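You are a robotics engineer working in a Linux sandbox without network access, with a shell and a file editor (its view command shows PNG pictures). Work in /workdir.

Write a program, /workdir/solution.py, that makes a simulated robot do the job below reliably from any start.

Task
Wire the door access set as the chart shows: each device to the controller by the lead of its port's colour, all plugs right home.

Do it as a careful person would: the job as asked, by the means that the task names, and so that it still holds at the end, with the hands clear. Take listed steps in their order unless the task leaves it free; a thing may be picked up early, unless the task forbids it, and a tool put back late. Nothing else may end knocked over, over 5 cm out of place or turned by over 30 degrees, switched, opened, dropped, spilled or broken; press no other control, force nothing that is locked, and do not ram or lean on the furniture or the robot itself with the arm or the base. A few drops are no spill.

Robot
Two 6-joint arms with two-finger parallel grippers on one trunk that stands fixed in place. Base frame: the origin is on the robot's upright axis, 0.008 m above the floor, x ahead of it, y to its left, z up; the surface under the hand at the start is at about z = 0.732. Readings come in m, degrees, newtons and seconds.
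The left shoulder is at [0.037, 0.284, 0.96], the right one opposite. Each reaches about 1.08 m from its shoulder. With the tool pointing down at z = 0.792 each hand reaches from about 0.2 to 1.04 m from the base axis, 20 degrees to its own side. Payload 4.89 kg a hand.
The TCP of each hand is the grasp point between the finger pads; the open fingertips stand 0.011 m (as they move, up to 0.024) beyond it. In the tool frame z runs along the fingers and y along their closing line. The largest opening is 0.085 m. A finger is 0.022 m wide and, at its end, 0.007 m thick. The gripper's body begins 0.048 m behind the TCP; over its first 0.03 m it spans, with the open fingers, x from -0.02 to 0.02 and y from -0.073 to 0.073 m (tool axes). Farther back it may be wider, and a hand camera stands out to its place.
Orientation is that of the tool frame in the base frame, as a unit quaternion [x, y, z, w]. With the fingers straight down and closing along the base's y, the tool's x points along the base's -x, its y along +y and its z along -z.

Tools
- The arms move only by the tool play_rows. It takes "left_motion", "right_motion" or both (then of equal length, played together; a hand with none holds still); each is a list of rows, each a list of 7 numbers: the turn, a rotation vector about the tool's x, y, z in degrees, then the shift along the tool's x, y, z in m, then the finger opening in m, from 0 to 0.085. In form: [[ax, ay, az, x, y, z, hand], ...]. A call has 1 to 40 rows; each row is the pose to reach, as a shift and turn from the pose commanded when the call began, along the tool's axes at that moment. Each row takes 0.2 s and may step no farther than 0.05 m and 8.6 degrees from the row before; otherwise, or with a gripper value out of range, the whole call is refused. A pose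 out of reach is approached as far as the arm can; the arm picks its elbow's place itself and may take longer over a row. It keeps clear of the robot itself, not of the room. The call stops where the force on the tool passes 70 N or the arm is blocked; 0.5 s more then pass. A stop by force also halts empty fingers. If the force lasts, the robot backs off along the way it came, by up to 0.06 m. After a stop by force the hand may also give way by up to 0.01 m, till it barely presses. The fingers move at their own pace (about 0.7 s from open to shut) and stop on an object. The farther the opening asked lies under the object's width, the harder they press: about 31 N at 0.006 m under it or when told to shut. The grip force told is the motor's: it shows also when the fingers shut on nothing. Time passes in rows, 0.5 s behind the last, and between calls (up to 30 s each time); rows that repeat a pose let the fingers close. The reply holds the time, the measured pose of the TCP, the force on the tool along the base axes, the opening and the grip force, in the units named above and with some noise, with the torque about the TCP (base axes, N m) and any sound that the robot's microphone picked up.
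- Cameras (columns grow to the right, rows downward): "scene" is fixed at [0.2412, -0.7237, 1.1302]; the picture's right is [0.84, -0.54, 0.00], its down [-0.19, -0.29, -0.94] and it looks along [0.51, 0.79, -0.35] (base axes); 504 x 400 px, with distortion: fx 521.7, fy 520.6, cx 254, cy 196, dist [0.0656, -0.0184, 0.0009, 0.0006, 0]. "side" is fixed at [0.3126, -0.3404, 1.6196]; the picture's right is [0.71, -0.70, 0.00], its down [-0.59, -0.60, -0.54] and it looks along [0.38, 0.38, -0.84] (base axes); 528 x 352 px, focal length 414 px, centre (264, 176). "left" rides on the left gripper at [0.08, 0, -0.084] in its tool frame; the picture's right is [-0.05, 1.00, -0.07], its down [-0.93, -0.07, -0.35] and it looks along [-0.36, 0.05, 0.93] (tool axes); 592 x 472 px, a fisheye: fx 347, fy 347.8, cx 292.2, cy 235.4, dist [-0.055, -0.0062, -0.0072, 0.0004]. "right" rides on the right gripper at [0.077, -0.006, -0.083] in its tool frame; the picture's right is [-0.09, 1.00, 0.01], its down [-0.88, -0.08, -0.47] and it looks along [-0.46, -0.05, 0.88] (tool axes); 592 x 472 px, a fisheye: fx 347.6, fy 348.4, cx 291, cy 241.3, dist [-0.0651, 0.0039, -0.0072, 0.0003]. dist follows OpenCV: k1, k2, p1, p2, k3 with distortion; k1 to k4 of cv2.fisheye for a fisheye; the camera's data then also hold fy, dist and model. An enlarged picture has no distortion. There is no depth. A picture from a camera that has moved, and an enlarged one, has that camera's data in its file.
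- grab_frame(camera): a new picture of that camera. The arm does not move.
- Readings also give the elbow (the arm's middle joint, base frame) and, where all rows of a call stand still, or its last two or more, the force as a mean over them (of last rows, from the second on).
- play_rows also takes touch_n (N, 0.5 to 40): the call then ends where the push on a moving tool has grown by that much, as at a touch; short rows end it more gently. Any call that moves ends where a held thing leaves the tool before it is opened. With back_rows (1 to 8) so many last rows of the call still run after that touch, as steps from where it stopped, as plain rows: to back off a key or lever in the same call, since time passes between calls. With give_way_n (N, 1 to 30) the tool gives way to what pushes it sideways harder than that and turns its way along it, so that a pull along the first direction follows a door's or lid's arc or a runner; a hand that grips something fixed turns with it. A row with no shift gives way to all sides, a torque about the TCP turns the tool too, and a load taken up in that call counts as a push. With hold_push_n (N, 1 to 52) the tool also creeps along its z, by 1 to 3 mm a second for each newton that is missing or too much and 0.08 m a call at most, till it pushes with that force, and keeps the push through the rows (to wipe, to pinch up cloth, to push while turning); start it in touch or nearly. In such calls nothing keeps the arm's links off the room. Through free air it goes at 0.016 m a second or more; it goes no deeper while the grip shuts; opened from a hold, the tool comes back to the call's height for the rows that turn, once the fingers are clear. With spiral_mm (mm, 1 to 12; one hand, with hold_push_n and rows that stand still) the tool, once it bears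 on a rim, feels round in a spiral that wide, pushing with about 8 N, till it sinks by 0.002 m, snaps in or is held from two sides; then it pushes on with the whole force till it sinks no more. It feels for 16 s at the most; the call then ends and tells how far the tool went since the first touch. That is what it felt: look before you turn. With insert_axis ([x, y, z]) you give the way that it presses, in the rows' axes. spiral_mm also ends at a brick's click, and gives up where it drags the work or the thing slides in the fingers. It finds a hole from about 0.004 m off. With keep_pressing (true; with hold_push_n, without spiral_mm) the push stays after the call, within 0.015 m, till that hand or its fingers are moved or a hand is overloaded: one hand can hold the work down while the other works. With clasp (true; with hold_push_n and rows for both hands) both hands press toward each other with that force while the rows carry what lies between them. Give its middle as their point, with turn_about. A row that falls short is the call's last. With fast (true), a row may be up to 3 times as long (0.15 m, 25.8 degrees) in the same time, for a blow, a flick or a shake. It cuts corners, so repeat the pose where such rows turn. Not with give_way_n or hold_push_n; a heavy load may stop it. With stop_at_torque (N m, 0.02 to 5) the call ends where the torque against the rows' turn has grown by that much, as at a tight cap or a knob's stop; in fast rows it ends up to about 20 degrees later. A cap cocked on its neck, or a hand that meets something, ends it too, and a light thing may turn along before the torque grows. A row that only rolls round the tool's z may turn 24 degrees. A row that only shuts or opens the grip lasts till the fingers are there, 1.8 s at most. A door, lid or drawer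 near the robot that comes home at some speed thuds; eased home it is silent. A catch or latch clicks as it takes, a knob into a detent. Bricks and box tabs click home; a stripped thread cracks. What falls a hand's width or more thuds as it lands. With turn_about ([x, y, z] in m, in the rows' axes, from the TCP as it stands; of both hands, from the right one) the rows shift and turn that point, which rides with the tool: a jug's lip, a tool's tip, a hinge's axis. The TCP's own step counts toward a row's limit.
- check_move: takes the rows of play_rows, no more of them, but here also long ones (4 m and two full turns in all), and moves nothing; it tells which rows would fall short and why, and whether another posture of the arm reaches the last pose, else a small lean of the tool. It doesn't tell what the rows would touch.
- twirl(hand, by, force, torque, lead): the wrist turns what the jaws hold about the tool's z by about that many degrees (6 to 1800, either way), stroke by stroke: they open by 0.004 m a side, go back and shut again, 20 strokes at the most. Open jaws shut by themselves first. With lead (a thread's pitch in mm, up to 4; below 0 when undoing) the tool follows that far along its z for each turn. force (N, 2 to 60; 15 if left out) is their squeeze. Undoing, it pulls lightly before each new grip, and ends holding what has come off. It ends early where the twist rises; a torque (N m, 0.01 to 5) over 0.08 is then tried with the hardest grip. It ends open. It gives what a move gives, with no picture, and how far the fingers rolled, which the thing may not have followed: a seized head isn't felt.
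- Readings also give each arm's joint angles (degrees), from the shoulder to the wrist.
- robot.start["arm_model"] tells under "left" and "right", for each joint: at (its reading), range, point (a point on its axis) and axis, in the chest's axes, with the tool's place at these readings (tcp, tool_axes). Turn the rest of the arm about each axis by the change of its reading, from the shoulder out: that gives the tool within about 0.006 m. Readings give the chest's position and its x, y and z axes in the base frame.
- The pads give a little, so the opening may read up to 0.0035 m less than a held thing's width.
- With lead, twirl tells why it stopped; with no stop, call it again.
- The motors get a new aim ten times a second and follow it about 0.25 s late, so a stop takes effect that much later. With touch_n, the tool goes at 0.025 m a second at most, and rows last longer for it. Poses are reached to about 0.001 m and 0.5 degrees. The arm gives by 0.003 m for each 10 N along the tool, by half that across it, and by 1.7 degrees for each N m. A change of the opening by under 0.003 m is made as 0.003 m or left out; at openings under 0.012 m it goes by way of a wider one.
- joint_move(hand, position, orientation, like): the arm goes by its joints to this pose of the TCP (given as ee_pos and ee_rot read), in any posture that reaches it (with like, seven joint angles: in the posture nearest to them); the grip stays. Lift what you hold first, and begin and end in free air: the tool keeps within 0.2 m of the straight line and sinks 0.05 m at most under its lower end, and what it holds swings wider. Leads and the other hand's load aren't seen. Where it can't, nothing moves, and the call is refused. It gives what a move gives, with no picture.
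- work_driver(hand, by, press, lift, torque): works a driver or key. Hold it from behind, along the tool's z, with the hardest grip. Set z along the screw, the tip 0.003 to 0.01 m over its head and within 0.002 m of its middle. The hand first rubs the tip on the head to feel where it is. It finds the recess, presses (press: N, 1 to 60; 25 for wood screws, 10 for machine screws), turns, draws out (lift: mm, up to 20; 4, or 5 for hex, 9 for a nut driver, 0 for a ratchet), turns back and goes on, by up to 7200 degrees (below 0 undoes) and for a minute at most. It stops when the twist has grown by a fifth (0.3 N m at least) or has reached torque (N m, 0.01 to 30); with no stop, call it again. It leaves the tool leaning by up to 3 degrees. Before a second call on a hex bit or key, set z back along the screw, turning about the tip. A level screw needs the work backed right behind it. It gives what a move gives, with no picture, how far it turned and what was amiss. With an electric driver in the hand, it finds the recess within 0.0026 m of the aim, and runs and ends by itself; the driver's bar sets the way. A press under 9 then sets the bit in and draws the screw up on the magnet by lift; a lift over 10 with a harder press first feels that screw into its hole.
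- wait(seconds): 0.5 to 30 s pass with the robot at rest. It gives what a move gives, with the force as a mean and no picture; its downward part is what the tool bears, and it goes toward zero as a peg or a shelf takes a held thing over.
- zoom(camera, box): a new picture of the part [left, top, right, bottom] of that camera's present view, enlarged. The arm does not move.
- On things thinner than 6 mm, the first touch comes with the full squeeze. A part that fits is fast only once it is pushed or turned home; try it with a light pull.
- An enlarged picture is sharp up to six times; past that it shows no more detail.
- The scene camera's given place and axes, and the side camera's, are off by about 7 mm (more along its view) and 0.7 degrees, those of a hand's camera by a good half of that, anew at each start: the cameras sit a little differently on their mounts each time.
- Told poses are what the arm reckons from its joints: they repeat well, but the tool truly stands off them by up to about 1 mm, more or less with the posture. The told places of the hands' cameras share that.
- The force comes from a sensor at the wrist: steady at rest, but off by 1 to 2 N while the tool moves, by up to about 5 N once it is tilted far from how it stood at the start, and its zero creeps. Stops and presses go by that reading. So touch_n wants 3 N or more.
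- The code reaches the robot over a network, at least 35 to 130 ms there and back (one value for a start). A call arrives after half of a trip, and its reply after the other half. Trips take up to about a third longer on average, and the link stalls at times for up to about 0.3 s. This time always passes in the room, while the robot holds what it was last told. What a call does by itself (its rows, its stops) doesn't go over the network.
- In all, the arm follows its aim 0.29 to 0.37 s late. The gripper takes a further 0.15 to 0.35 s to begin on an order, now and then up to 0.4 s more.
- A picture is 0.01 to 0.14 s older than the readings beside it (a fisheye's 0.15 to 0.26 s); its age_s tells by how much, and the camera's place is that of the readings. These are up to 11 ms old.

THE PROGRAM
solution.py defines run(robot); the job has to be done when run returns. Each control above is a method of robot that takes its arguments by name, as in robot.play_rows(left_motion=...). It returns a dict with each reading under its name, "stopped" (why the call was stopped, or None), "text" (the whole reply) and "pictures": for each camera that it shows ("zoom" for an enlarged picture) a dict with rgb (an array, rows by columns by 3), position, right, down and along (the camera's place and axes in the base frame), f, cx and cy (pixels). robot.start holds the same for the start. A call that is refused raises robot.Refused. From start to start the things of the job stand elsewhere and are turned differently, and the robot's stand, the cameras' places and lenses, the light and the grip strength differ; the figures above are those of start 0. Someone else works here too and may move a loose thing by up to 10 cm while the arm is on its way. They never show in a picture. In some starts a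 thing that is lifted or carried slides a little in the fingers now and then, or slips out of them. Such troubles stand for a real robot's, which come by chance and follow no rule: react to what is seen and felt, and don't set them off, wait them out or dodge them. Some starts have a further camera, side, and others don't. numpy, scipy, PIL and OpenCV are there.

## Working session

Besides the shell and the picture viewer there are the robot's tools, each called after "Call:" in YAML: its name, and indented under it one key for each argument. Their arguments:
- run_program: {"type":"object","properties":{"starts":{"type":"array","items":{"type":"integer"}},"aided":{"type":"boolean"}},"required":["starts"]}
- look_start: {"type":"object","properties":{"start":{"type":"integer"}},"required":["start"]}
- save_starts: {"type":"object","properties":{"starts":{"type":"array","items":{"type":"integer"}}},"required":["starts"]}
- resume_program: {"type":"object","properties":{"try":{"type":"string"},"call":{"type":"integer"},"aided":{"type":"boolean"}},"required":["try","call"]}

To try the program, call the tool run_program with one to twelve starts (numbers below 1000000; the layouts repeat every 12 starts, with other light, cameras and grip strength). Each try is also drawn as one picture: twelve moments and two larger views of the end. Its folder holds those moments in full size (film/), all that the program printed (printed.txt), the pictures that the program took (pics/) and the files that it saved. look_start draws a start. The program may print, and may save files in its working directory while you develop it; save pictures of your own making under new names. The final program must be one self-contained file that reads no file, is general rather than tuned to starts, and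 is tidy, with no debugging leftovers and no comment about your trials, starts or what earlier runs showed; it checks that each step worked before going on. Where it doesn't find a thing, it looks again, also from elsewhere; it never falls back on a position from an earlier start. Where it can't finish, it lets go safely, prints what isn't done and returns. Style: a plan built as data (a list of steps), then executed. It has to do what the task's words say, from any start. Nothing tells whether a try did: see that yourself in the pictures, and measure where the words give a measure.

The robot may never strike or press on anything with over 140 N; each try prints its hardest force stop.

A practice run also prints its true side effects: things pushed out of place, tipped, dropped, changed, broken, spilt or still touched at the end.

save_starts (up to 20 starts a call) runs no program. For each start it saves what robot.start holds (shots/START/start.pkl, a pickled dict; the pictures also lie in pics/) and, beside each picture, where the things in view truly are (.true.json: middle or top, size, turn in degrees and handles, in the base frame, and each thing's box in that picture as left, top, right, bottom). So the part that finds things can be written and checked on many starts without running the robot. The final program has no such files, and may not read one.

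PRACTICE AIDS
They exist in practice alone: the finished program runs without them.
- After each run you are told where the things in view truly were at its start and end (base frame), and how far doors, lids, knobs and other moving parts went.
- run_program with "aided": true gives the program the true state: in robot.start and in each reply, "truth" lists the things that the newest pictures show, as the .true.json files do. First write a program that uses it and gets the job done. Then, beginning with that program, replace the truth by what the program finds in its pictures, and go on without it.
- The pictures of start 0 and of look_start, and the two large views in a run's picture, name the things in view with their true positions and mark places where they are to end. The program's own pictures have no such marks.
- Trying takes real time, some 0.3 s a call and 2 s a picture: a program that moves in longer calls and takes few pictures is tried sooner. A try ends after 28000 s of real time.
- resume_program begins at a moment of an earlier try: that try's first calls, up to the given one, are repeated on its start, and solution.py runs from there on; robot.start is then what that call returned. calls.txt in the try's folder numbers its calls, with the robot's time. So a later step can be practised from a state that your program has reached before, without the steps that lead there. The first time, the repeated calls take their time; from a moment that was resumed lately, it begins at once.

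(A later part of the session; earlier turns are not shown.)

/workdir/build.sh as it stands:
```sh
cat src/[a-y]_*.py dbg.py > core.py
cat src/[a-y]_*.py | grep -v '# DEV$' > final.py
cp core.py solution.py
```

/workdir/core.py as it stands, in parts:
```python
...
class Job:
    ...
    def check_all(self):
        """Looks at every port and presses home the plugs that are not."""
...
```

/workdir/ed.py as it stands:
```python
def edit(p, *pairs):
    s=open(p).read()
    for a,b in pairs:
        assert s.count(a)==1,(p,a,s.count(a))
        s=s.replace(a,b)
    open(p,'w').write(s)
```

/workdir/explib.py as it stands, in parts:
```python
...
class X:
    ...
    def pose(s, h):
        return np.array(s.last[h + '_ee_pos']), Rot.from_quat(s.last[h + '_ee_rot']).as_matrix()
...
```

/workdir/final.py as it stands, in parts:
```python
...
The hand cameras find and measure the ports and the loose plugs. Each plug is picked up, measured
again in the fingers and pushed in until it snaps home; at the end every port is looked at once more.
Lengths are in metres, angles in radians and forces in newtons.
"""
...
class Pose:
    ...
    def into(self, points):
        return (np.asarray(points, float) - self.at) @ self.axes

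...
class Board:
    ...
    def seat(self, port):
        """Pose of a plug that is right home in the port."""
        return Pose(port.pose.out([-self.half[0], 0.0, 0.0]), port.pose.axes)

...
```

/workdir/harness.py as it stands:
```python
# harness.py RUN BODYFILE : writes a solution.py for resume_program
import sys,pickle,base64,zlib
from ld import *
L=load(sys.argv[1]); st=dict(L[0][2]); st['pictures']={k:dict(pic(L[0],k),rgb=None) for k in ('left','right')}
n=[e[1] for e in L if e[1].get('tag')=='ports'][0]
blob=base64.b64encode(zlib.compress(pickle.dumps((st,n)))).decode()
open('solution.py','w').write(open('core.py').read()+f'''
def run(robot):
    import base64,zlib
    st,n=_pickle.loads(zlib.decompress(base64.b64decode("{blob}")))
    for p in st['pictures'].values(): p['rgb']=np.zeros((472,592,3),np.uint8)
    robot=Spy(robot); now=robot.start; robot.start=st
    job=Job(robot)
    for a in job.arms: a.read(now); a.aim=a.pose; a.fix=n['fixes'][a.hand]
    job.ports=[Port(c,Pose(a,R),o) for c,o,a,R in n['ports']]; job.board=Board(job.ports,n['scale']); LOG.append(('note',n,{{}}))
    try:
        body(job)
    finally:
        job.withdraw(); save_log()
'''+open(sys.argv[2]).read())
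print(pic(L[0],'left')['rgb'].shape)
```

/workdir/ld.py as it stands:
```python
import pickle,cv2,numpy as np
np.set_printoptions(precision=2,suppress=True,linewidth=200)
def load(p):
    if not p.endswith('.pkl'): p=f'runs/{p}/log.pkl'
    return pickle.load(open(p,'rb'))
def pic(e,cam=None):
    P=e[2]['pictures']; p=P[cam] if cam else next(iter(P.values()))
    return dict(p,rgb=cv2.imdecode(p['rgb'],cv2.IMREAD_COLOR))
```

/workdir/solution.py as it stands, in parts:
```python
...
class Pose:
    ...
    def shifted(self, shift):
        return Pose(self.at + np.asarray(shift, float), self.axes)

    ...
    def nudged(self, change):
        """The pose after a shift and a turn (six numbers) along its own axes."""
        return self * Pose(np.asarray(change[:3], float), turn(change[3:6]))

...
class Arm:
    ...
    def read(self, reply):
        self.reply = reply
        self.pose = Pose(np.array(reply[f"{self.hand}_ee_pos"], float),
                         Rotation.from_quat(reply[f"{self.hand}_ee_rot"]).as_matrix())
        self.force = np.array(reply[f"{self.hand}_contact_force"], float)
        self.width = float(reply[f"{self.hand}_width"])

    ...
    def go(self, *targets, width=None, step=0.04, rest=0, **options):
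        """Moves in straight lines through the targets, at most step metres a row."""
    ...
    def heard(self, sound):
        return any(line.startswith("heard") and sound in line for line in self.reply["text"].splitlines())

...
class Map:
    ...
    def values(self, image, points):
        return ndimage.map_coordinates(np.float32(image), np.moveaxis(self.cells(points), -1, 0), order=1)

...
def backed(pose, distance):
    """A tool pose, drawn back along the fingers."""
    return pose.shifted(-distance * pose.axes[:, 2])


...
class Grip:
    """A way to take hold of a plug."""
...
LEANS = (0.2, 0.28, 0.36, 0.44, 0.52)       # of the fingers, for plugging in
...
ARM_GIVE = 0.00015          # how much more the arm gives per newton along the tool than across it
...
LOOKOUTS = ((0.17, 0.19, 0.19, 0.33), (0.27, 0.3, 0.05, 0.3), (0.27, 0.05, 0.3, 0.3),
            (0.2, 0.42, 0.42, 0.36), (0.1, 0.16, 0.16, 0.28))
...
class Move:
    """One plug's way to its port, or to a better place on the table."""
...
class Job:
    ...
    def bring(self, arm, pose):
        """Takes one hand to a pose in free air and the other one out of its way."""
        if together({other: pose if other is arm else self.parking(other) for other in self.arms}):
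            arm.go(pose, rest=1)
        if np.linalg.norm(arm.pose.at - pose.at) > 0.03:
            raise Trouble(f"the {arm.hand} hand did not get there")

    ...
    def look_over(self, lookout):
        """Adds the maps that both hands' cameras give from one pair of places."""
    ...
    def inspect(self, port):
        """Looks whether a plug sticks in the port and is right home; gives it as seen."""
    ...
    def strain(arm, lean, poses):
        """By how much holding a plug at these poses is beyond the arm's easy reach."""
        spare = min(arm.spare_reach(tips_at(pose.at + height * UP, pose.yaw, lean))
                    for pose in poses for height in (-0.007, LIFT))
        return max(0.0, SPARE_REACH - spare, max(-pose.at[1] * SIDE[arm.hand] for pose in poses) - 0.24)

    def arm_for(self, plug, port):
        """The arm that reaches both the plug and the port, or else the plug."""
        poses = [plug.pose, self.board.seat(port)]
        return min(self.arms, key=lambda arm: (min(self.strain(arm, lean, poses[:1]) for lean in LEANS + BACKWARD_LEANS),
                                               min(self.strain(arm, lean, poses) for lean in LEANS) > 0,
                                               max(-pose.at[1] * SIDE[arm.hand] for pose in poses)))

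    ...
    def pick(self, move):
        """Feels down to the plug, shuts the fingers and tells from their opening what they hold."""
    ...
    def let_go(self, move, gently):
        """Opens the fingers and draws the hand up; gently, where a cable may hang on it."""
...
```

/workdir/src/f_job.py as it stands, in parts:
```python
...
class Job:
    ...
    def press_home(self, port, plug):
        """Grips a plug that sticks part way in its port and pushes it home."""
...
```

```bash
cd /workdir && cp final.py final_v3.py && ls shots | head -30 && ls shots/743983 2>/dev/null; sed -n 505,560p src/f_job.py; sed -n 338,385p src/f_job.py; cat b3.py
```

```text
0
1
10
11
12
13
14
15
16
17
18
19
2
20
21
22
23
24
25
26
27
28
29
3
30
31
4
5
6
7

    def push(self, move):
        """Pushes along the port's axis in short steps until the plug snaps home, bears on the rim or sticks.

        Gives the gap that is then left between the plug's body and the device.
        """
        arm, port = move.arm, move.port
        home, axis = self.board.seat(port) * move.held.inverse(), port.pose.axes[:, 0]
        fingers = home.axes[:, 2]
        yielding = ARM_GIVE * (fingers - axis * (fingers @ axis)) * (fingers @ axis)
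        start, unloaded = arm.aim, arm.force
        travel = force = gap = 0.0
        trace = []  # DEV
        while travel < 0.035:
            travel += 0.001 if port.seated else 0.0035 if force < 10 else 0.002
            stopped = arm.go(start.shifted(travel * axis + force * yielding), step=0.002)
            force, gap = (unloaded - arm.force) @ axis, (home.at - arm.pose.at) @ axis
            trace.append(f"{gap * 1e3:.1f}:{force:.0f}" + "!" * arm.heard("snap"))  # DEV
            if port.seated:
                break
            if arm.heard("snap") and gap < 0.005:
                port.filled = port.seated = True
            limit = MOST_PUSH if gap < TIP_LENGTH[port.colour] * self.board.scale - 0.003 else 16.0
            if stopped or force > limit or gap < 0.001 - self.finger_room(move):
                break
        note("push", " ".join(trace) + f" side {np.round(((arm.force - unloaded) @ port.pose.axes)[1:], 0)} {'' if port.seated else 'NOSNAP'}")  # DEV
        arm.go(Pose(arm.pose.at - 0.0005 * axis, arm.aim.axes), step=0.004)
        return gap

    def insert(self, move):
        """Pushes the plug in, feels for the hole if the tip bears on its rim, and looks again if that fails too."""
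        arm, port = move.arm, move.port
        axis, tip = port.pose.axes[:, 0], TIP_LENGTH[port.colour] * self.board.scale
        for attempt in range(3):
            entry = self.before_port(move, tip + 0.003) * move.held.inverse()
            arm.aim = arm.pose
            if not arm.go(self.before_port(move, STAND_OFF) * move.held.inverse(), entry, step=0.004, touch_n=10):
                arm.settle(entry)
            gap = self.push(move)
            in_mouth = tip - 0.004 < gap < tip - 0.0015
            if in_mouth or (attempt and gap > tip - 0.004):
                arm.go(arm.aim.shifted(-0.002 * axis), step=0.002)
                arm.play([arm.aim] * 5, hold_push_n=10, spiral_mm=2.5 if in_mouth else 4,
                         insert_axis=(arm.aim.axes.T @ axis).tolist())
                port.filled = port.seated = arm.heard("snap")
                arm.aim = arm.pose
                note("SPIRAL", f"{mm((arm.pose.at - entry.at) @ port.pose.axes)}")  # DEV
                gap = self.push(move)
            if port.seated:
                return
            arm.go(arm.aim.shifted((gap - STAND_OFF) * axis), step=0.002)
            if gap < tip - 0.004:
                raise Trouble("the plug did not snap home")
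            on_face = gap > tip - 0.0015
            move.held = move.held.nudged([on_face * (gap - tip + 0.0005), 0, 0, 0, 0, 0])
            self.take_along(move, self.showing_pose(move) * move.held.inverse())
            flat = Pose(np.r_[plug.pose.at[:2], board.table + board.half[2]], heading(plug.pose.yaw))
            plug = fit_plug(move.shots, Plug(plug.colour, flat), [0.002, 0.002, 1e-5, 1e-4, 1e-4, 0.05], board.scale,
                            (0.0015, 0.0007))
        grip.place = board.footing(plug) * board.footing(move.plug).inverse() * grip.place
        move.plug = plug

    def pick(self, move):
        """Feels down to the plug, shuts the fingers and tells from their opening what they hold."""
        arm, grip = move.arm, move.grip
        arm.aim = arm.pose
        if grip.kind == "sweep":
            arm.go(backed(grip.sweep[0], HOVER - 0.012), width=0.0, step=0.015, rest=3)
            if arm.go(*grip.sweep, step=0.004, touch_n=6):
                raise Trouble("the cable over the plug does not give way")
            arm.go(arm.aim, width=grip.opening, rest=1)
        arm.go(grip.tool, width=grip.opening, step=0.004, touch_n=5)
        note("down", f"off {mm(arm.pose.at - grip.tool.at)} F {arm.force} w {mm(arm.width)}")  # DEV
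        if arm.pose.at[2] - grip.tool.at[2] > 0.0075:
            raise Trouble("the fingers met something beside the plug")
        arm.go(arm.aim, width=0.0, rest=1)
        held = arm.pose.inverse() * move.plug.pose
        note("shut", f"w {mm(arm.width)} F {arm.force} held {mm(held.at)} grip {arm.reply[arm.hand + '_grasp_force']}")  # DEV
        if grip.kind == "cable":
            if not 0.001 < arm.width < 2 * BOOT_RADIUS + 0.001:
                raise Trouble("the cable is not between the fingers")
            move.held = held
            return
        _, wide, high = 2 * self.board.half
        if not high - 0.002 < arm.width < (np.hypot(wide, high) if abs(move.plug.cant) > 0.25 else wide + 0.0015):
            raise Trouble("the fingers do not hold the plug alone")
        ahead = unit(held.axes[:, 0] * [1, 0, 1])
        move.held = Pose(held.at * [1, 0, 1], np.column_stack([ahead, [0, 1, 0], np.cross(ahead, [0, 1, 0])]))
        if arm.width < (wide + high) / 2 - 0.0003:
            move.twist = np.pi / 2 * (-1) ** self.moves_left
        elif arm.width > wide + 0.0015:
            move.twist = wrap(move.plug.pose.roll, np.pi) - grip.cant
        move.to_port = move.to_port and self.can_insert(move)

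    @staticmethod
    def take_along(move, *tool_poses):
        """Carries what is held through these poses, feeling for a snagged lead."""
        arm, width = move.arm, move.arm.width
        stopped = arm.go(*tool_poses, step=0.02, touch_n=10)
        note("carry", f"w {mm(arm.width)} F {arm.force} {(stopped or '')[:60]}")  # DEV
        if arm.width < 0.7 * width - 0.001:
            move.held = None
            raise Trouble("the plug slipped out of the fingers")
        if stopped:
def body(job):
    def pick_move(colour):
        job.survey(); m=max(job.moves_of(colour),key=lambda m:m.plug.pose.at[1]); m.arm=job.arm_for(m.plug,m.port); note('TEST',colour); return m
    m=pick_move('blue')
    for s in (job.examine,job.approach,job.pick,job.lift): s(m)
    job.set_down(m,Pose(m.plug.pose.at+[-0.03,0.09,0],heading(2.8)),LIFT); job.let_go(m,False)
    for _ in range(3):
        m=pick_move('blue'); job.make(m)
        if m.port.filled: break
    print(m.port.seated, m.arm.reply['left_joint angles'])
```

Call:
save_starts:
  starts: [743983,186664]

```text
shots/743983: start.pkl, pics/000_scene.true.json, pics/000_right.true.json, pics/000_left.true.json, pics/000_side.true.json
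shots/186664: start.pkl, pics/000_scene.true.json, pics/000_right.true.json, pics/000_left.true.json, pics/000_side.true.json
```

```bash
cd /workdir && sed -e "s|^L=load.*|st=pickle.load(open(f'shots/{sys.argv[1]}/start.pkl','rb')); st['pictures']={k:dict(st['pictures'][k],rgb=None) for k in ('left','right')}; st.pop('truth',None)|" -e "s|^n=\[e.*|n=pickle.load(open(f'data/ports015_{sys.argv[1]}.pkl','rb'))|" -e '$d' harness.py > harness2.py
cat > b4.py <<'E'
def true_x(job,port,label=''):
    arm=job.arms[int(port.pose.at[1]<0)]
    r=job.robot.grab_frame(camera=arm.hand)
    T=r['truth']; T=T if isinstance(T,list) else [t for v in T.values() for t in (v if isinstance(v,list) else [v])]
    P=[t for t in T if isinstance(t,dict) and 'plug' in str(t.get('name'))]
    t=min(P,key=lambda t:abs(t['middle'][1]-port.pose.at[1])) if P else T
    print(label,{k:v for k,v in t.items() if k not in('box','size')} if P else str(T)[:300])
def body(job):
    job.look_over(LOOKOUTS[0])
    for port in job.ports: port.filled=port.seated=True
    for port in (job.ports[9],job.ports[8]):
        plug=job.inspect(port); true_x(job,port,'before')
        arm = job.arm_for(plug, port)
        lean = min(LEANS, key=lambda lean: job.strain(arm, lean, [plug.pose]))
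        place = Pose(plug.pose.at, port.pose.axes).nudged([-0.002, 0, -job.board.half[2], 0, 0, 0])
        move = Move(plug, port, arm=arm, grip=Grip("body", place, 0.024, 0.0, lean=lean))
        job.bring(arm, backed(move.grip.tool, 0.06))
        arm.go(backed(move.grip.tool, 0.04), width=move.grip.opening, rest=3)
        job.pick(move); true_x(job,port,'gripped')
        axis=port.pose.axes[:,0]; start,un,p0=arm.aim,arm.force,arm.pose.at
        fingers=arm.aim.axes[:,2]; yielding = ARM_GIVE * (fingers - axis * (fingers @ axis)) * (fingers @ axis); force=0
        for k in range(1,10):
            arm.go(start.shifted(k*.001*axis+force*yielding),step=.002)
            force=(un-arm.force)@axis
            true_x(job,port,f"{k} moved {(arm.pose.at-p0)@axis*1e3:.1f} F {force:.0f} snap {arm.heard('snap')}")
            if force>36: break
        arm.go(Pose(arm.pose.at - 0.0005 * axis, arm.aim.axes), step=0.004); true_x(job,port,f'eased F {(un-arm.force)@axis:.0f}')
        job.let_go(move,gently=True); true_x(job,port,'after')
E
python3 harness2.py 743983 b4.py; head -c 500 shots/743983/pics/000_right.true.json; python3 -c "import ast;ast.parse(open('/workdir/solution.py').read())"
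```

```text
{"time_s": 0.0, "things": [{"name": "blue lead", "centre": [0.609, 0.206, 0.747], "corners": [[0.693, 0.116, 0.753], [0.686, 0.294, 0.752], [0.562, 0.243, 0.744], [0.563, 0.165, 0.743]], "top_z": 0.753, "box": [488, 145, 564, 234]}, {"name": "blue plug", "centre": [0.71, 0.291, 0.752], "size": [0.016, 0.014, 0.052], "yaw": -97.0, "tilt": 90, "foot_top_z": [0.745, 0.759], "box": [548, 230, 562, 255]}, {"name": "blue plug", "centre": [0.716, 0.11, 0.753], "size": [0.016, 0.014, 0.052], "yaw": -104
```

```bash
cd /workdir && sed -i "s/t\['middle'\]/t['centre']/; s/job.let_go(move,gently=True); true_x(job,port,'after')/job.let_go(move,gently=True); job.inspect(port); true_x(job,port,'after')/; s/k not in('box','size')/k in('centre','yaw','tilt')/" b4.py && python3 harness2.py 743983 b4.py
```

```text
(no output)
```

Call:
resume_program:
  try: "015_start743983"
  call: 354
  aided: true

```text
start 743983: the program ran to its end; ended at 628 s after 72 calls; force stops 0; side effects: none; picture: runs/017_start743983/film.png
truly, at the start (base frame, m): blue lead middle [0.609, 0.206, 0.747]; blue plug middle [0.71, 0.291, 0.752], turned -97.0 degrees; blue plug middle [0.716, 0.11, 0.753], turned -104.0 degrees; red lead middle [0.719, 0.125, 0.748]; red plug middle [0.821, 0.154, 0.752], turned -101.0 degrees; red plug middle [0.826, 0.125, 0.752], turned -64.0 degrees; yellow lead middle [0.716, 0.021, 0.748]; yellow plug middle [0.844, 0.025, 0.752], turned -120.0 degrees; yellow plug middle [0.795, -0.043, 0.752], turned -108.0 degrees; orange lead middle [0.69, -0.138, 0.748]; orange plug middle [0.809, -0.123, 0.752], turned -108.0 degrees; orange plug middle [0.779, -0.219, 0.752], turned -108.0 degrees; green lead middle [0.619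, -0.195, 0.749]; green plug middle [0.748, -0.166, 0.752], turned -111.0 degrees; green plug middle [0.685, -0.314, 0.752], turned -122.0 degrees
truly, at the end (base frame, m): blue lead middle [0.76, 0.078, 0.763]; blue plug middle [0.868, 0.149, 0.78], turned -90.0 degrees; blue plug middle [0.867, 0.021, 0.779], turned -91.0 degrees; red lead middle [0.765, 0.152, 0.762]; red plug middle [0.866, 0.242, 0.779], turned -90.0 degrees; red plug middle [0.866, 0.061, 0.78], turned -91.0 degrees; yellow lead middle [0.76, -0.124, 0.761]; yellow plug middle [0.867, -0.058, 0.779], turned -90.0 degrees; yellow plug middle [0.866, -0.175, 0.779], turned -91.0 degrees; orange lead middle [0.771, -0.211, 0.762]; orange plug middle [0.865, -0.097, 0.779], turned -90.0 degrees; orange plug middle [0.864, -0.325, 0.779], turned -90.0 degrees; green lead middle [0.772, -0.134, 0.766]; green plug middle [0.868, -0.018, 0.779], turned -90.0 degrees; green plug middle [0.867, -0.25, 0.779], turned -90.0 degrees
before {'centre': [0.863, -0.325, 0.779], 'yaw': -91.0, 'tilt': 90}
gripped {'centre': [0.863, -0.325, 0.779], 'yaw': -91.0, 'tilt': 91}
1 moved 0.0 F 5 snap False {'centre': [0.863, -0.325, 0.779], 'yaw': -91.0, 'tilt': 90}
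2 moved 0.1 F 5 snap False {'centre': [0.863, -0.325, 0.779], 'yaw': -91.0, 'tilt': 90}
3 moved 0.2 F 9 snap False {'centre': [0.863, -0.325, 0.779], 'yaw': -91.0, 'tilt': 90}
4 moved 1.7 F 10 snap False {'centre': [0.864, -0.325, 0.779], 'yaw': -91.0, 'tilt': 90}
5 moved 1.7 F 14 snap False {'centre': [0.864, -0.325, 0.779], 'yaw': -90.0, 'tilt': 90}
6 moved 1.7 F 14 snap False {'centre': [0.864, -0.325, 0.779], 'yaw': -90.0, 'tilt': 90}
7 moved 1.8 F 20 snap False {'centre': [0.864, -0.325, 0.779], 'yaw': -90.0, 'tilt': 90}
8 moved 1.8 F 25 snap False {'centre': [0.864, -0.325, 0.779], 'yaw': -90.0, 'tilt': 90}
9 moved 1.8 F 28 snap False {'centre': [0.864, -0.325, 0.779], 'yaw': -90.0, 'tilt': 90}
eased F 1 {'centre': [0.864, -0.325, 0.779], 'yaw': -90.0, 'tilt': 90}
after {'centre': [0.864, -0.325, 0.779], 'yaw': -90.0, 'tilt': 91}
before {'centre': [0.867, -0.25, 0.779], 'yaw': -90.0, 'tilt': 90}
gripped {'centre': [0.867, -0.25, 0.779], 'yaw': -90.0, 'tilt': 90}
1 moved -0.0 F 2 snap False {'centre': [0.867, -0.25, 0.779], 'yaw': -90.0, 'tilt': 90}
2 moved 0.1 F 4 snap False {'centre': [0.867, -0.25, 0.779], 'yaw': -90.0, 'tilt': 90}
3 moved 0.1 F 9 snap False {'centre': [0.867, -0.25, 0.779], 'yaw': -90.0, 'tilt': 90}
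4 moved 0.2 F 13 snap False {'centre': [0.867, -0.25, 0.779], 'yaw': -90.0, 'tilt': 90}
5 moved 0.2 F 16 snap False {'centre': [0.867, -0.25, 0.779], 'yaw': -90.0, 'tilt': 90}
6 moved 0.2 F 18 snap False {'centre': [0.867, -0.25, 0.779], 'yaw': -90.0, 'tilt': 90}
7 moved 0.2 F 23 snap False {'centre': [0.867, -0.25, 0.779], 'yaw': -90.0, 'tilt': 89}
8 moved 0.3 F 26 snap False {'centre': [0.867, -0.25, 0.779], 'yaw': -90.0, 'tilt': 89}
9 moved 0.4 F 31 snap False {'centre': [0.867, -0.25, 0.779], 'yaw': -90.0, 'tilt': 89}
eased F -0 {'centre': [0.867, -0.25, 0.779], 'yaw': -90.0, 'tilt': 90}
after {'centre': [0.867, -0.25, 0.779], 'yaw': -90.0, 'tilt': 90}
```

```bash
cd /workdir && cp final.py solution.py && python3 - <<'E'
import glob,re,numpy as np
R=[]
for f in sorted(glob.glob('runs/01[03]_*/notes.txt')):
    for l in open(f):
        if ' push ' in l and '!' in l:
            t=re.findall(r'(-?[\d.]+):(-?\d+)(!?)',l)
            k=[i for i,x in enumerate(t) if x[2]][0]
            F=[float(x[1]) for x in t]; G=[float(x[0]) for x in t]
            R.append((max(F[:k+1]),F[k],F[-1],G[k],G[-1],f.split('/')[1],l.strip()))
A=np.array([r[:5] for r in R]); print(len(A)); print(np.percentile(A,[0,5,25,50,75,95,100],axis=0).round(1))
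for r in sorted(R,key=lambda r:-r[0])[:8]: print(r[5],r[6][:200])
print()
for r in sorted(R,key=lambda r:-r[4])[:10]: print(r[5],r[6][:200])
print()
for r in sorted(R,key=lambda r:r[4])[:6]: print(r[5],r[6][:200])
E
grep -h "shut" runs/01[03]_*/notes.txt | sed 's/.*grip //' | sort -n | awk '{a[NR]=$1} END{print a[1],a[int(NR/4)],a[int(NR/2)],a[NR]}'; sed -n 186,201p src/f_job.py; sed -n 604,632p src/f_job.py; sed -n 1,16p src/f_job.py
```

```text
239
[[ 8.   8.   9.  -2.4 -2.4]
 [ 9.   9.  10.  -0.8 -0.9]
 [12.  11.  13.  -0.3 -0.5]
 [15.  13.  15.   0.1 -0.2]
 [18.  15.  18.   0.6 -0. ]
 [21.1 18.  21.   1.3  0.5]
 [32.  25.  28.   2.5  2.3]]
013_start2504 470 p87 push 12.6:-0 9.6:2 7.6:7 4.5:9 2.9:15 2.4:20 2.4:28 2.2:32 -2.4:25! -2.4:28 side [-7.  3.]
013_start2491 352 p71 push 13.8:-0 10.4:2 8.4:7 5.5:9 3.9:16 3.0:20 2.9:26 -0.2:22! -0.2:24 side [-1.  4.]
010_start130 95 p32 push 9.2:3 7.5:10 6.3:15 5.5:19 4.8:24 0.8:19! 0.7:22 side [0. 5.]
013_start2413 195 p48 push 12.5:-0 9.9:5 7.7:10 5.2:13 4.5:17 3.6:20 3.5:24 -0.6:21! -0.6:22 side [7. 4.]
013_start2504 420 p81 push 11.8:0 8.9:3 5.9:5 4.8:13 3.6:16 1.5:15 1.4:19 -0.1:24! -0.2:25 side [1. 4.]
013_start2400 381 p77 push 12.3:-0 10.3:5 7.0:6 5.8:14 4.4:15 4.3:23 0.3:17! 0.3:19 side [0. 4.]
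013_start2543 118 p36 push 9.5:1 7.5:5 6.4:12 4.8:14 4.3:18 3.3:23 -0.7:18! -0.7:21 side [1. 3.]
010_start121 486 p85 push 13.4:2 11.5:7 8.4:10 6.9:16 6.3:21 3.8:21 2.5:22! 2.3:24 side [-3.  5.]

010_start121 486 p85 push 13.4:2 11.5:7 8.4:10 6.9:16 6.3:21 3.8:21 2.5:22! 2.3:24 side [-3.  5.]
010_start126 502 p93 push 12.2:-0 9.1:3 6.5:6 4.4:11 1.8:10! 1.8:11 side [-3.  5.]
010_start128 298 p61 push 6.5:11 5.4:14 3.2:14 1.5:13! 1.4:18 side [4. 4.]
010_start126 545 p99 push 11.9:1 9.0:4 6.2:7 4.1:10 1.9:9! 1.0:9 side [-1. -0.]
010_start126 78 p31 push 12.0:-0 10.1:5 6.8:6 5.7:11 4.6:16 1.7:13! 0.9:13 side [-4.  4.]
010_start128 175 p47 push 11.8:0 9.3:4 6.3:6 4.1:11 1.7:10! 0.9:10 side [-0.  3.]
010_start128 343 p67 push 9.0:2 6.9:6 4.5:9 1.0:11! 0.9:15 side [2. 4.]
010_start120 272 p60 push 12.4:0 10.2:4 6.9:5 5.1:12 4.3:15 1.3:11! 0.7:13 side [1. 4.]
010_start130 95 p32 push 9.2:3 7.5:10 6.3:15 5.5:19 4.8:24 0.8:19! 0.7:22 side [0. 5.]
010_start122 410 p74 push 12.5:0 9.9:3 6.6:4 4.9:11 3.9:14 1.1:10! 0.6:11 side [1. 2.]

013_start2504 470 p87 push 12.6:-0 9.6:2 7.6:7 4.5:9 2.9:15 2.4:20 2.4:28 2.2:32 -2.4:25! -2.4:28 side [-7.  3.]
010_start127 336 p70 push 9.2:0 6.1:3 4.1:7 2.2:14 0.6:14 -1.7:13! -1.8:15 side [-0.  2.]
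010_start127 540 p98 push 12.9:-0 9.6:1 6.2:3 3.9:7 0.7:9 -1.6:12! -1.6:15 side [-3.  4.]
013_start2452 449 p90 push 8.5:-0 6.7:2 4.6:8 0.7:8 -1.5:11! -1.5:16 side [-3.  3.]
010_start129 106 p36 push 8.2:1 5.6:4 3.5:9 0.1:10! -1.1:10 side [1. 2.]
010_start129 390 p77 push 9.1:0 6.8:4 4.8:10 4.1:14 3.2:18 1.8:17 -0.5:17! -1.1:17 side [2. 3.]
21.6 30.6 33.5 42.5

    def inspect(self, port):
        """Looks whether a plug sticks in the port and is right home; gives it as seen."""
        seat = self.board.seat(port)
        shots = [self.shot(self.view_from_above(self.arms[int(port.pose.at[1] < 0)], seat, 0.15, 0.035), port.colour)]
        fits = [fit_plug(shots, Plug(port.colour, seat.nudged([-gap, 0, 0, roll, 0, 0])),
                         [0.003, 0.001, 0.0004, 0.1, 0.02, 0.04], self.board.scale,
                         usable=lambda places, normals: normals @ seat.axes[:, 0] < 0.2)
                for gap in (0.0, 0.004, 0.008) for roll in (0.0, np.pi / 4, np.pi / 2)]
        seen = max(fits, key=lambda fit: fit.quality)
        port.filled = seen.quality > 0.4 or (port.filled and overlap(shots, seat, self.board.scale) > 0.2)
        if seen.quality > 0.6 or not port.filled:
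            port.seated = port.filled and seat.into(seen.pose.at)[0] > (-0.002 if port.seated else -0.0007)
        note("inspect", f"{port.name} seated {port.seated} q {seen.quality:.2f} {mm(seat.into(seen.pose.at))}", index=self.ports.index(port))  # DEV
        return seen

            self.make(self.choose())

    def press_home(self, port, plug):
        """Grips a plug that sticks part way in its port and pushes it home."""
        arm = self.arm_for(plug, port)
        lean = min(LEANS, key=lambda lean: self.strain(arm, lean, [plug.pose]))
        place = Pose(plug.pose.at, port.pose.axes).nudged([-0.002, 0, -self.board.half[2], 0, 0, 0])
        move = Move(plug, port, arm=arm, grip=Grip("body", place, 0.024, 0.0, lean=lean))
        try:
            self.bring(arm, backed(move.grip.tool, 0.06))
            arm.go(backed(move.grip.tool, 0.04), width=move.grip.opening, rest=3)
            self.pick(move)
            self.push(move)
        except (Trouble, self.robot.Refused) as trouble:
            print(f"{port.name}: {trouble}")
        self.let_go(move, gently=True)

    def check_all(self):
        """Looks at every port and presses home the plugs that are not."""
        for port in self.ports:
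            plug = self.inspect(port)
            if port.filled and not port.seated:
                self.press_home(port, plug)
                self.inspect(port)
        if self.undone():
            raise Trouble("not every plug is home")

    def withdraw(self):
        """Opens both hands and takes them well clear of the set."""


# ---------------------------------------------------------------- the job

LEANS = (0.2, 0.28, 0.36, 0.44, 0.52)       # of the fingers, for plugging in
BACKWARD_LEANS = (0.0, -0.2, -0.4)          # for moving a plug that cannot be gripped otherwise
SPARE_REACH = 0.015         # kept short of the stretched arm
WORST_GRIP = 12.0           # cost from which a grip is not tried
HOVER = 0.045               # height of the last look at a plug before it is gripped
LIFT = 0.055                # height at which a plug is carried
STAND_OFF = 0.021           # gap between a plug's body and its port before it is pushed in
ARM_GIVE = 0.00015          # how much more the arm gives per newton along the tool than across it
MOST_PUSH = 55.0
MOST_MOVES = 30
SEARCH_HEIGHT = 0.775       # at which the cameras aim while searching, a little over the table
```

```bash
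cd /workdir && python3 - <<'E'
from ed import edit
edit('src/f_job.py',
("MOST_PUSH = 55.0\n", "STOP_PUSH = 22.0            # the least with which a plug is pressed against its stop once it has snapped in\nMOST_PUSH = 55.0\nSNUG = 0.0006               # a plug that is seen to stand out farther is pressed again\n"),
("until the plug snaps home, bears on the rim or sticks.\n\n        Gives the gap",
 "until the plug is home, bears on the rim or sticks.\n\n        A plug snaps in a little short of its stop, so the push goes on until the force has grown again.\n        Gives the gap"),
("        travel = force = gap = 0.0\n", "        travel = force = gap = 0.0\n        at_stop = STOP_PUSH\n"),
("while travel < 0.035:\n            travel += 0.001 if port.seated else 0.0035 if force < 10 else 0.002", "while travel < 0.04:\n            travel += 0.0035 if force < 10 else 0.002"),
("""            if port.seated:
                break
            if arm.heard("snap") and gap < 0.005:
                port.filled = port.seated = True
""", """            if arm.heard("snap") and gap < 0.005:
                port.filled = port.seated = True
                at_stop = max(at_stop, force + 9.0)
            if port.seated and (force > at_stop or gap < -0.003):
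                break
"""),
("""            if port.filled and not port.seated:
                self.press_home(port, plug)""",
"""            proud = plug.quality > 0.6 and self.board.seat(port).into(plug.pose.at)[0] < -SNUG
            if port.filled and (proud or not port.seated):
                self.press_home(port, plug)"""),
("(-0.002 if port.seated else -0.0007)", "(-0.002 if port.seated else -SNUG)"))
edit('src/a_base.py',("pushed in until it snaps home; at the end every port is looked at once more.\nLengths","pushed in until it has snapped and meets its stop; at the end every port is\nlooked at once more. Lengths"))
E
sh build.sh && sed -n 1,7p final.py && diff final_v3.py final.py; python3 -c "
import random
r=random.Random(77)
print([r.randrange(8400,83000)*12+k for k in range(12)])"
```

```text
"""Wires the door access set: every lead joins the two ports of its colour.

The hand cameras find and measure the ports and the loose plugs. Each plug is picked up, measured
again in the fingers and pushed in until it has snapped and meets its stop; at the end every port is
looked at once more. Lengths are in metres, angles in radians and forces in newtons.
"""
import contextlib
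4,5c4,5
< again in the fingers and pushed in until it snaps home; at the end every port is looked at once more.
< Lengths are in metres, angles in radians and forces in newtons.
---
> again in the fingers and pushed in until it has snapped and meets its stop; at the end every port is
> looked at once more. Lengths are in metres, angles in radians and forces in newtons.
1025a1026
> STOP_PUSH = 22.0            # the least with which a plug is pressed against its stop once it has snapped in
1026a1028
> SNUG = 0.0006               # a plug that is seen to stand out farther is pressed again
1208c1210
<             port.seated = port.filled and seat.into(seen.pose.at)[0] > (-0.002 if port.seated else -0.0007)
---
>             port.seated = port.filled and seat.into(seen.pose.at)[0] > (-0.002 if port.seated else -SNUG)
1505c1507
<         """Pushes along the port's axis in short steps until the plug snaps home, bears on the rim or sticks.
---
>         """Pushes along the port's axis in short steps until the plug is home, bears on the rim or sticks.
1506a1509
>         A plug snaps in a little short of its stop, so the push goes on until the force has grown again.
1515,1516c1518,1520
<         while travel < 0.035:
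<             travel += 0.001 if port.seated else 0.0035 if force < 10 else 0.002
---
>         at_stop = STOP_PUSH
>         while travel < 0.04:
>             travel += 0.0035 if force < 10 else 0.002
1519,1520d1522
<             if port.seated:
<                 break
1522a1525,1527
>                 at_stop = max(at_stop, force + 9.0)
>             if port.seated and (force > at_stop or gap < -0.003):
>                 break
1618c1623,1624
<             if port.filled and not port.seated:
---
>             proud = plug.quality > 0.6 and self.board.seat(port).into(plug.pose.at)[0] < -SNUG
>             if port.filled and (proud or not port.seated):
[498300, 613405, 411146, 479055, 404560, 281777, 560586, 849859, 978296, 474849, 329614, 975143]
```

Call:
save_starts:
  starts: [148834]

```text
shots/148834: start.pkl, pics/000_scene.true.json, pics/000_right.true.json, pics/000_left.true.json, pics/000_side.true.json
```

```bash
cd /workdir && cat > b5.py <<'E'
def body(job):
    job.look_over(LOOKOUTS[0])
    for port in job.ports: port.filled=port.seated=True
    job.check_all()
    print('\n'.join(NOTES))
E
python3 harness2.py 743983 b5.py
```

```text
(no output)
```

Call:
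resume_program:
  try: "015_start743983"
  call: 354

```text
start 743983: the program ran to its end; ended at 636 s after 50 calls; force stops 0; side effects: none; picture: runs/019_start743983/film.png
truly, at the start (base frame, m): blue lead middle [0.609, 0.206, 0.747]; blue plug middle [0.71, 0.291, 0.752], turned -97.0 degrees; blue plug middle [0.716, 0.11, 0.753], turned -104.0 degrees; red lead middle [0.719, 0.125, 0.748]; red plug middle [0.821, 0.154, 0.752], turned -101.0 degrees; red plug middle [0.826, 0.125, 0.752], turned -64.0 degrees; yellow lead middle [0.716, 0.021, 0.748]; yellow plug middle [0.844, 0.025, 0.752], turned -120.0 degrees; yellow plug middle [0.795, -0.043, 0.752], turned -108.0 degrees; orange lead middle [0.69, -0.138, 0.748]; orange plug middle [0.809, -0.123, 0.752], turned -108.0 degrees; orange plug middle [0.779, -0.219, 0.752], turned -108.0 degrees; green lead middle [0.619, -0.195, 0.749]; green plug middle [0.748, -0.166, 0.752], turned -111.0 degrees; green plug middle [0.685, -0.314, 0.752], turned -122.0 degrees
truly, at the end (base frame, m): blue lead middle [0.76, 0.078, 0.763]; blue plug middle [0.868, 0.149, 0.78], turned -90.0 degrees; blue plug middle [0.867, 0.021, 0.779], turned -91.0 degrees; red lead middle [0.765, 0.152, 0.762]; red plug middle [0.866, 0.242, 0.779], turned -90.0 degrees; red plug middle [0.866, 0.061, 0.78], turned -91.0 degrees; yellow lead middle [0.76, -0.125, 0.761]; yellow plug middle [0.867, -0.058, 0.779], turned -90.0 degrees; yellow plug middle [0.867, -0.175, 0.779], turned -90.0 degrees; orange lead middle [0.771, -0.21, 0.762]; orange plug middle [0.865, -0.097, 0.779], turned -90.0 degrees; orange plug middle [0.864, -0.325, 0.779], turned -90.0 degrees; green lead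 middle [0.772, -0.134, 0.766]; green plug middle [0.868, -0.018, 0.779], turned -90.0 degrees; green plug middle [0.867, -0.25, 0.779], turned -90.0 degrees
564 p2 inspect red port of the device seated True q 0.96 [0.5, -0.4, 0.2]
566 p3 inspect blue port of the device seated True q 0.99 [0.2, -0.2, 0.2]
568 p4 inspect red port of the controller seated True q 0.98 [0.0, -0.0, 0.2]
570 p5 inspect blue port of the controller seated True q 0.99 [-0.1, 0.0, 0.1]
575 p6 inspect green port of the controller seated True q 0.98 [-0.0, 0.2, 0.1]
577 p7 inspect yellow port of the controller seated True q 0.98 [0.1, -0.2, 0.2]
579 p8 inspect orange port of the controller seated True q 0.98 [0.2, 0.1, 0.2]
581 p9 inspect yellow port of the device seated True q 1.00 [-0.7, -0.1, 0.2]
589 p9 down off [0.6, -0.0, -0.0] F [-0.6  0.5  0.8] w 24.3
590 p9 shut w 15.7 F [-0.6  0.   0.9] held [-2.5, 0.3, 19.3] grip 44.6
594 p9 push 0.5:9 0.3:21 0.3:29 side [-5.  7.] 
605 p10 inspect yellow port of the device seated True q 1.00 [0.3, -0.2, 0.2]
607 p11 inspect green port of the device seated True q 0.98 [0.1, 0.1, 0.1]
610 p12 inspect orange port of the device seated True q 0.97 [-1.2, 0.3, 0.1]
616 p12 down off [0.2, -0.2, 0.2] F [-0.6  0.3  1.2] w 23.7
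618 p12 shut w 16.0 F [-1.1 -1.   1.1] held [-2.8, 0.5, 19.7] grip 44.5
622 p12 push 0.2:9 -0.4:18 -0.4:24 side [-2.  5.] 
633 p13 inspect orange port of the device seated True q 0.98 [0.1, 0.1, 0.1]
```

```bash
cd /workdir && python3 harness2.py 148834 b5.py
```

```text
(no output)
```

Call:
resume_program:
  try: "015_start148834"
  call: 348

```text
start 148834: the program ran to its end; ended at 576 s after 38 calls; force stops 0; side effects: none; picture: runs/020_start148834/film.png
truly, at the start (base frame, m): blue lead middle [0.665, 0.328, 0.739]; blue plug middle [0.755, 0.374, 0.743], turned -110.0 degrees; blue plug middle [0.78, 0.233, 0.743], turned -117.0 degrees; red lead middle [0.69, 0.085, 0.741]; red plug middle [0.768, 0.16, 0.743], turned -61.0 degrees; red plug middle [0.814, 0.032, 0.743], turned -74.0 degrees; yellow lead middle [0.694, 0.036, 0.739]; yellow plug middle [0.801, 0.066, 0.743], turned -125.0 degrees; yellow plug middle [0.795, -0.037, 0.743], turned -109.0 degrees; orange lead middle [0.596, -0.051, 0.737]; orange plug middle [0.698, 0.037, 0.744], turned -76.0 degrees; orange plug middle [0.702, -0.105, 0.744], turned -78.0 degrees; green lead middle [0.707, -0.126, 0.739]; green plug middle [0.826, -0.107, 0.743], turned -106.0 degrees; green plug middle [0.799, -0.204, 0.743], turned -106.0 degrees
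truly, at the end (base frame, m): blue lead middle [0.746, 0.141, 0.754]; blue plug middle [0.847, 0.209, 0.769], turned -86.0 degrees; blue plug middle [0.857, 0.081, 0.769], turned -86.0 degrees; red lead middle [0.757, 0.189, 0.755]; red plug middle [0.838, 0.302, 0.769], turned -84.0 degrees; red plug middle [0.852, 0.119, 0.769], turned -85.0 degrees; yellow lead middle [0.762, -0.069, 0.751]; yellow plug middle [0.862, 0.005, 0.769], turned -86.0 degrees; yellow plug middle [0.871, -0.113, 0.769], turned -86.0 degrees; orange lead middle [0.783, -0.143, 0.752]; orange plug middle [0.864, -0.033, 0.769], turned -86.0 degrees; orange plug middle [0.88, -0.263, 0.769], turned -86.0 degrees; green lead middle [0.78, -0.093, 0.754]; green plug middle [0.86, 0.043, 0.769], turned -85.0 degrees; green plug middle [0.877, -0.188, 0.769], turned -85.0 degrees
525 p2 inspect red port of the device seated True q 0.95 [-0.1, -0.4, 0.1]
528 p3 inspect blue port of the device seated True q 0.99 [0.3, -0.2, 0.2]
530 p4 inspect red port of the controller seated True q 0.99 [-0.0, -0.1, 0.1]
532 p5 inspect blue port of the controller seated True q 1.00 [-1.1, 0.0, 0.1]
540 p5 down off [0.2, -0.2, -0.1] F [ 1.2  0.5 -0.4] w 24.1
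541 p5 shut w 15.3 F [ 1.1 -0.2  0. ] held [-2.7, 0.5, 19.8] grip 24.8
546 p5 push 0.8:11 -0.1:13 -0.2:20 -0.5:27 side [5. 5.] 
557 p6 inspect blue port of the controller seated True q 0.99 [-0.1, -0.3, 0.1]
559 p7 inspect green port of the controller seated True q 0.99 [-0.4, -0.6, 0.1]
561 p8 inspect yellow port of the controller seated True q 0.79 [-0.1, 0.3, 0.1]
565 p9 inspect orange port of the controller seated True q 0.84 [0.4, 0.1, 0.1]
568 p10 inspect yellow port of the device seated True q 0.84 [0.4, 0.5, 0.2]
570 p11 inspect green port of the device seated True q 0.98 [-0.1, -0.3, 0.1]
572 p12 inspect orange port of the device seated True q 0.95 [-0.4, 0.3, 0.2]
```

```bash
cd /workdir && sh build.sh && md5sum solution.py core.py final.py
```

```text
703a7944b53715f4fc4ceb3368a98c52  solution.py
703a7944b53715f4fc4ceb3368a98c52  core.py
91af7f3abf9d8fcbc4bb77f2e4a2cdd2  final.py
```

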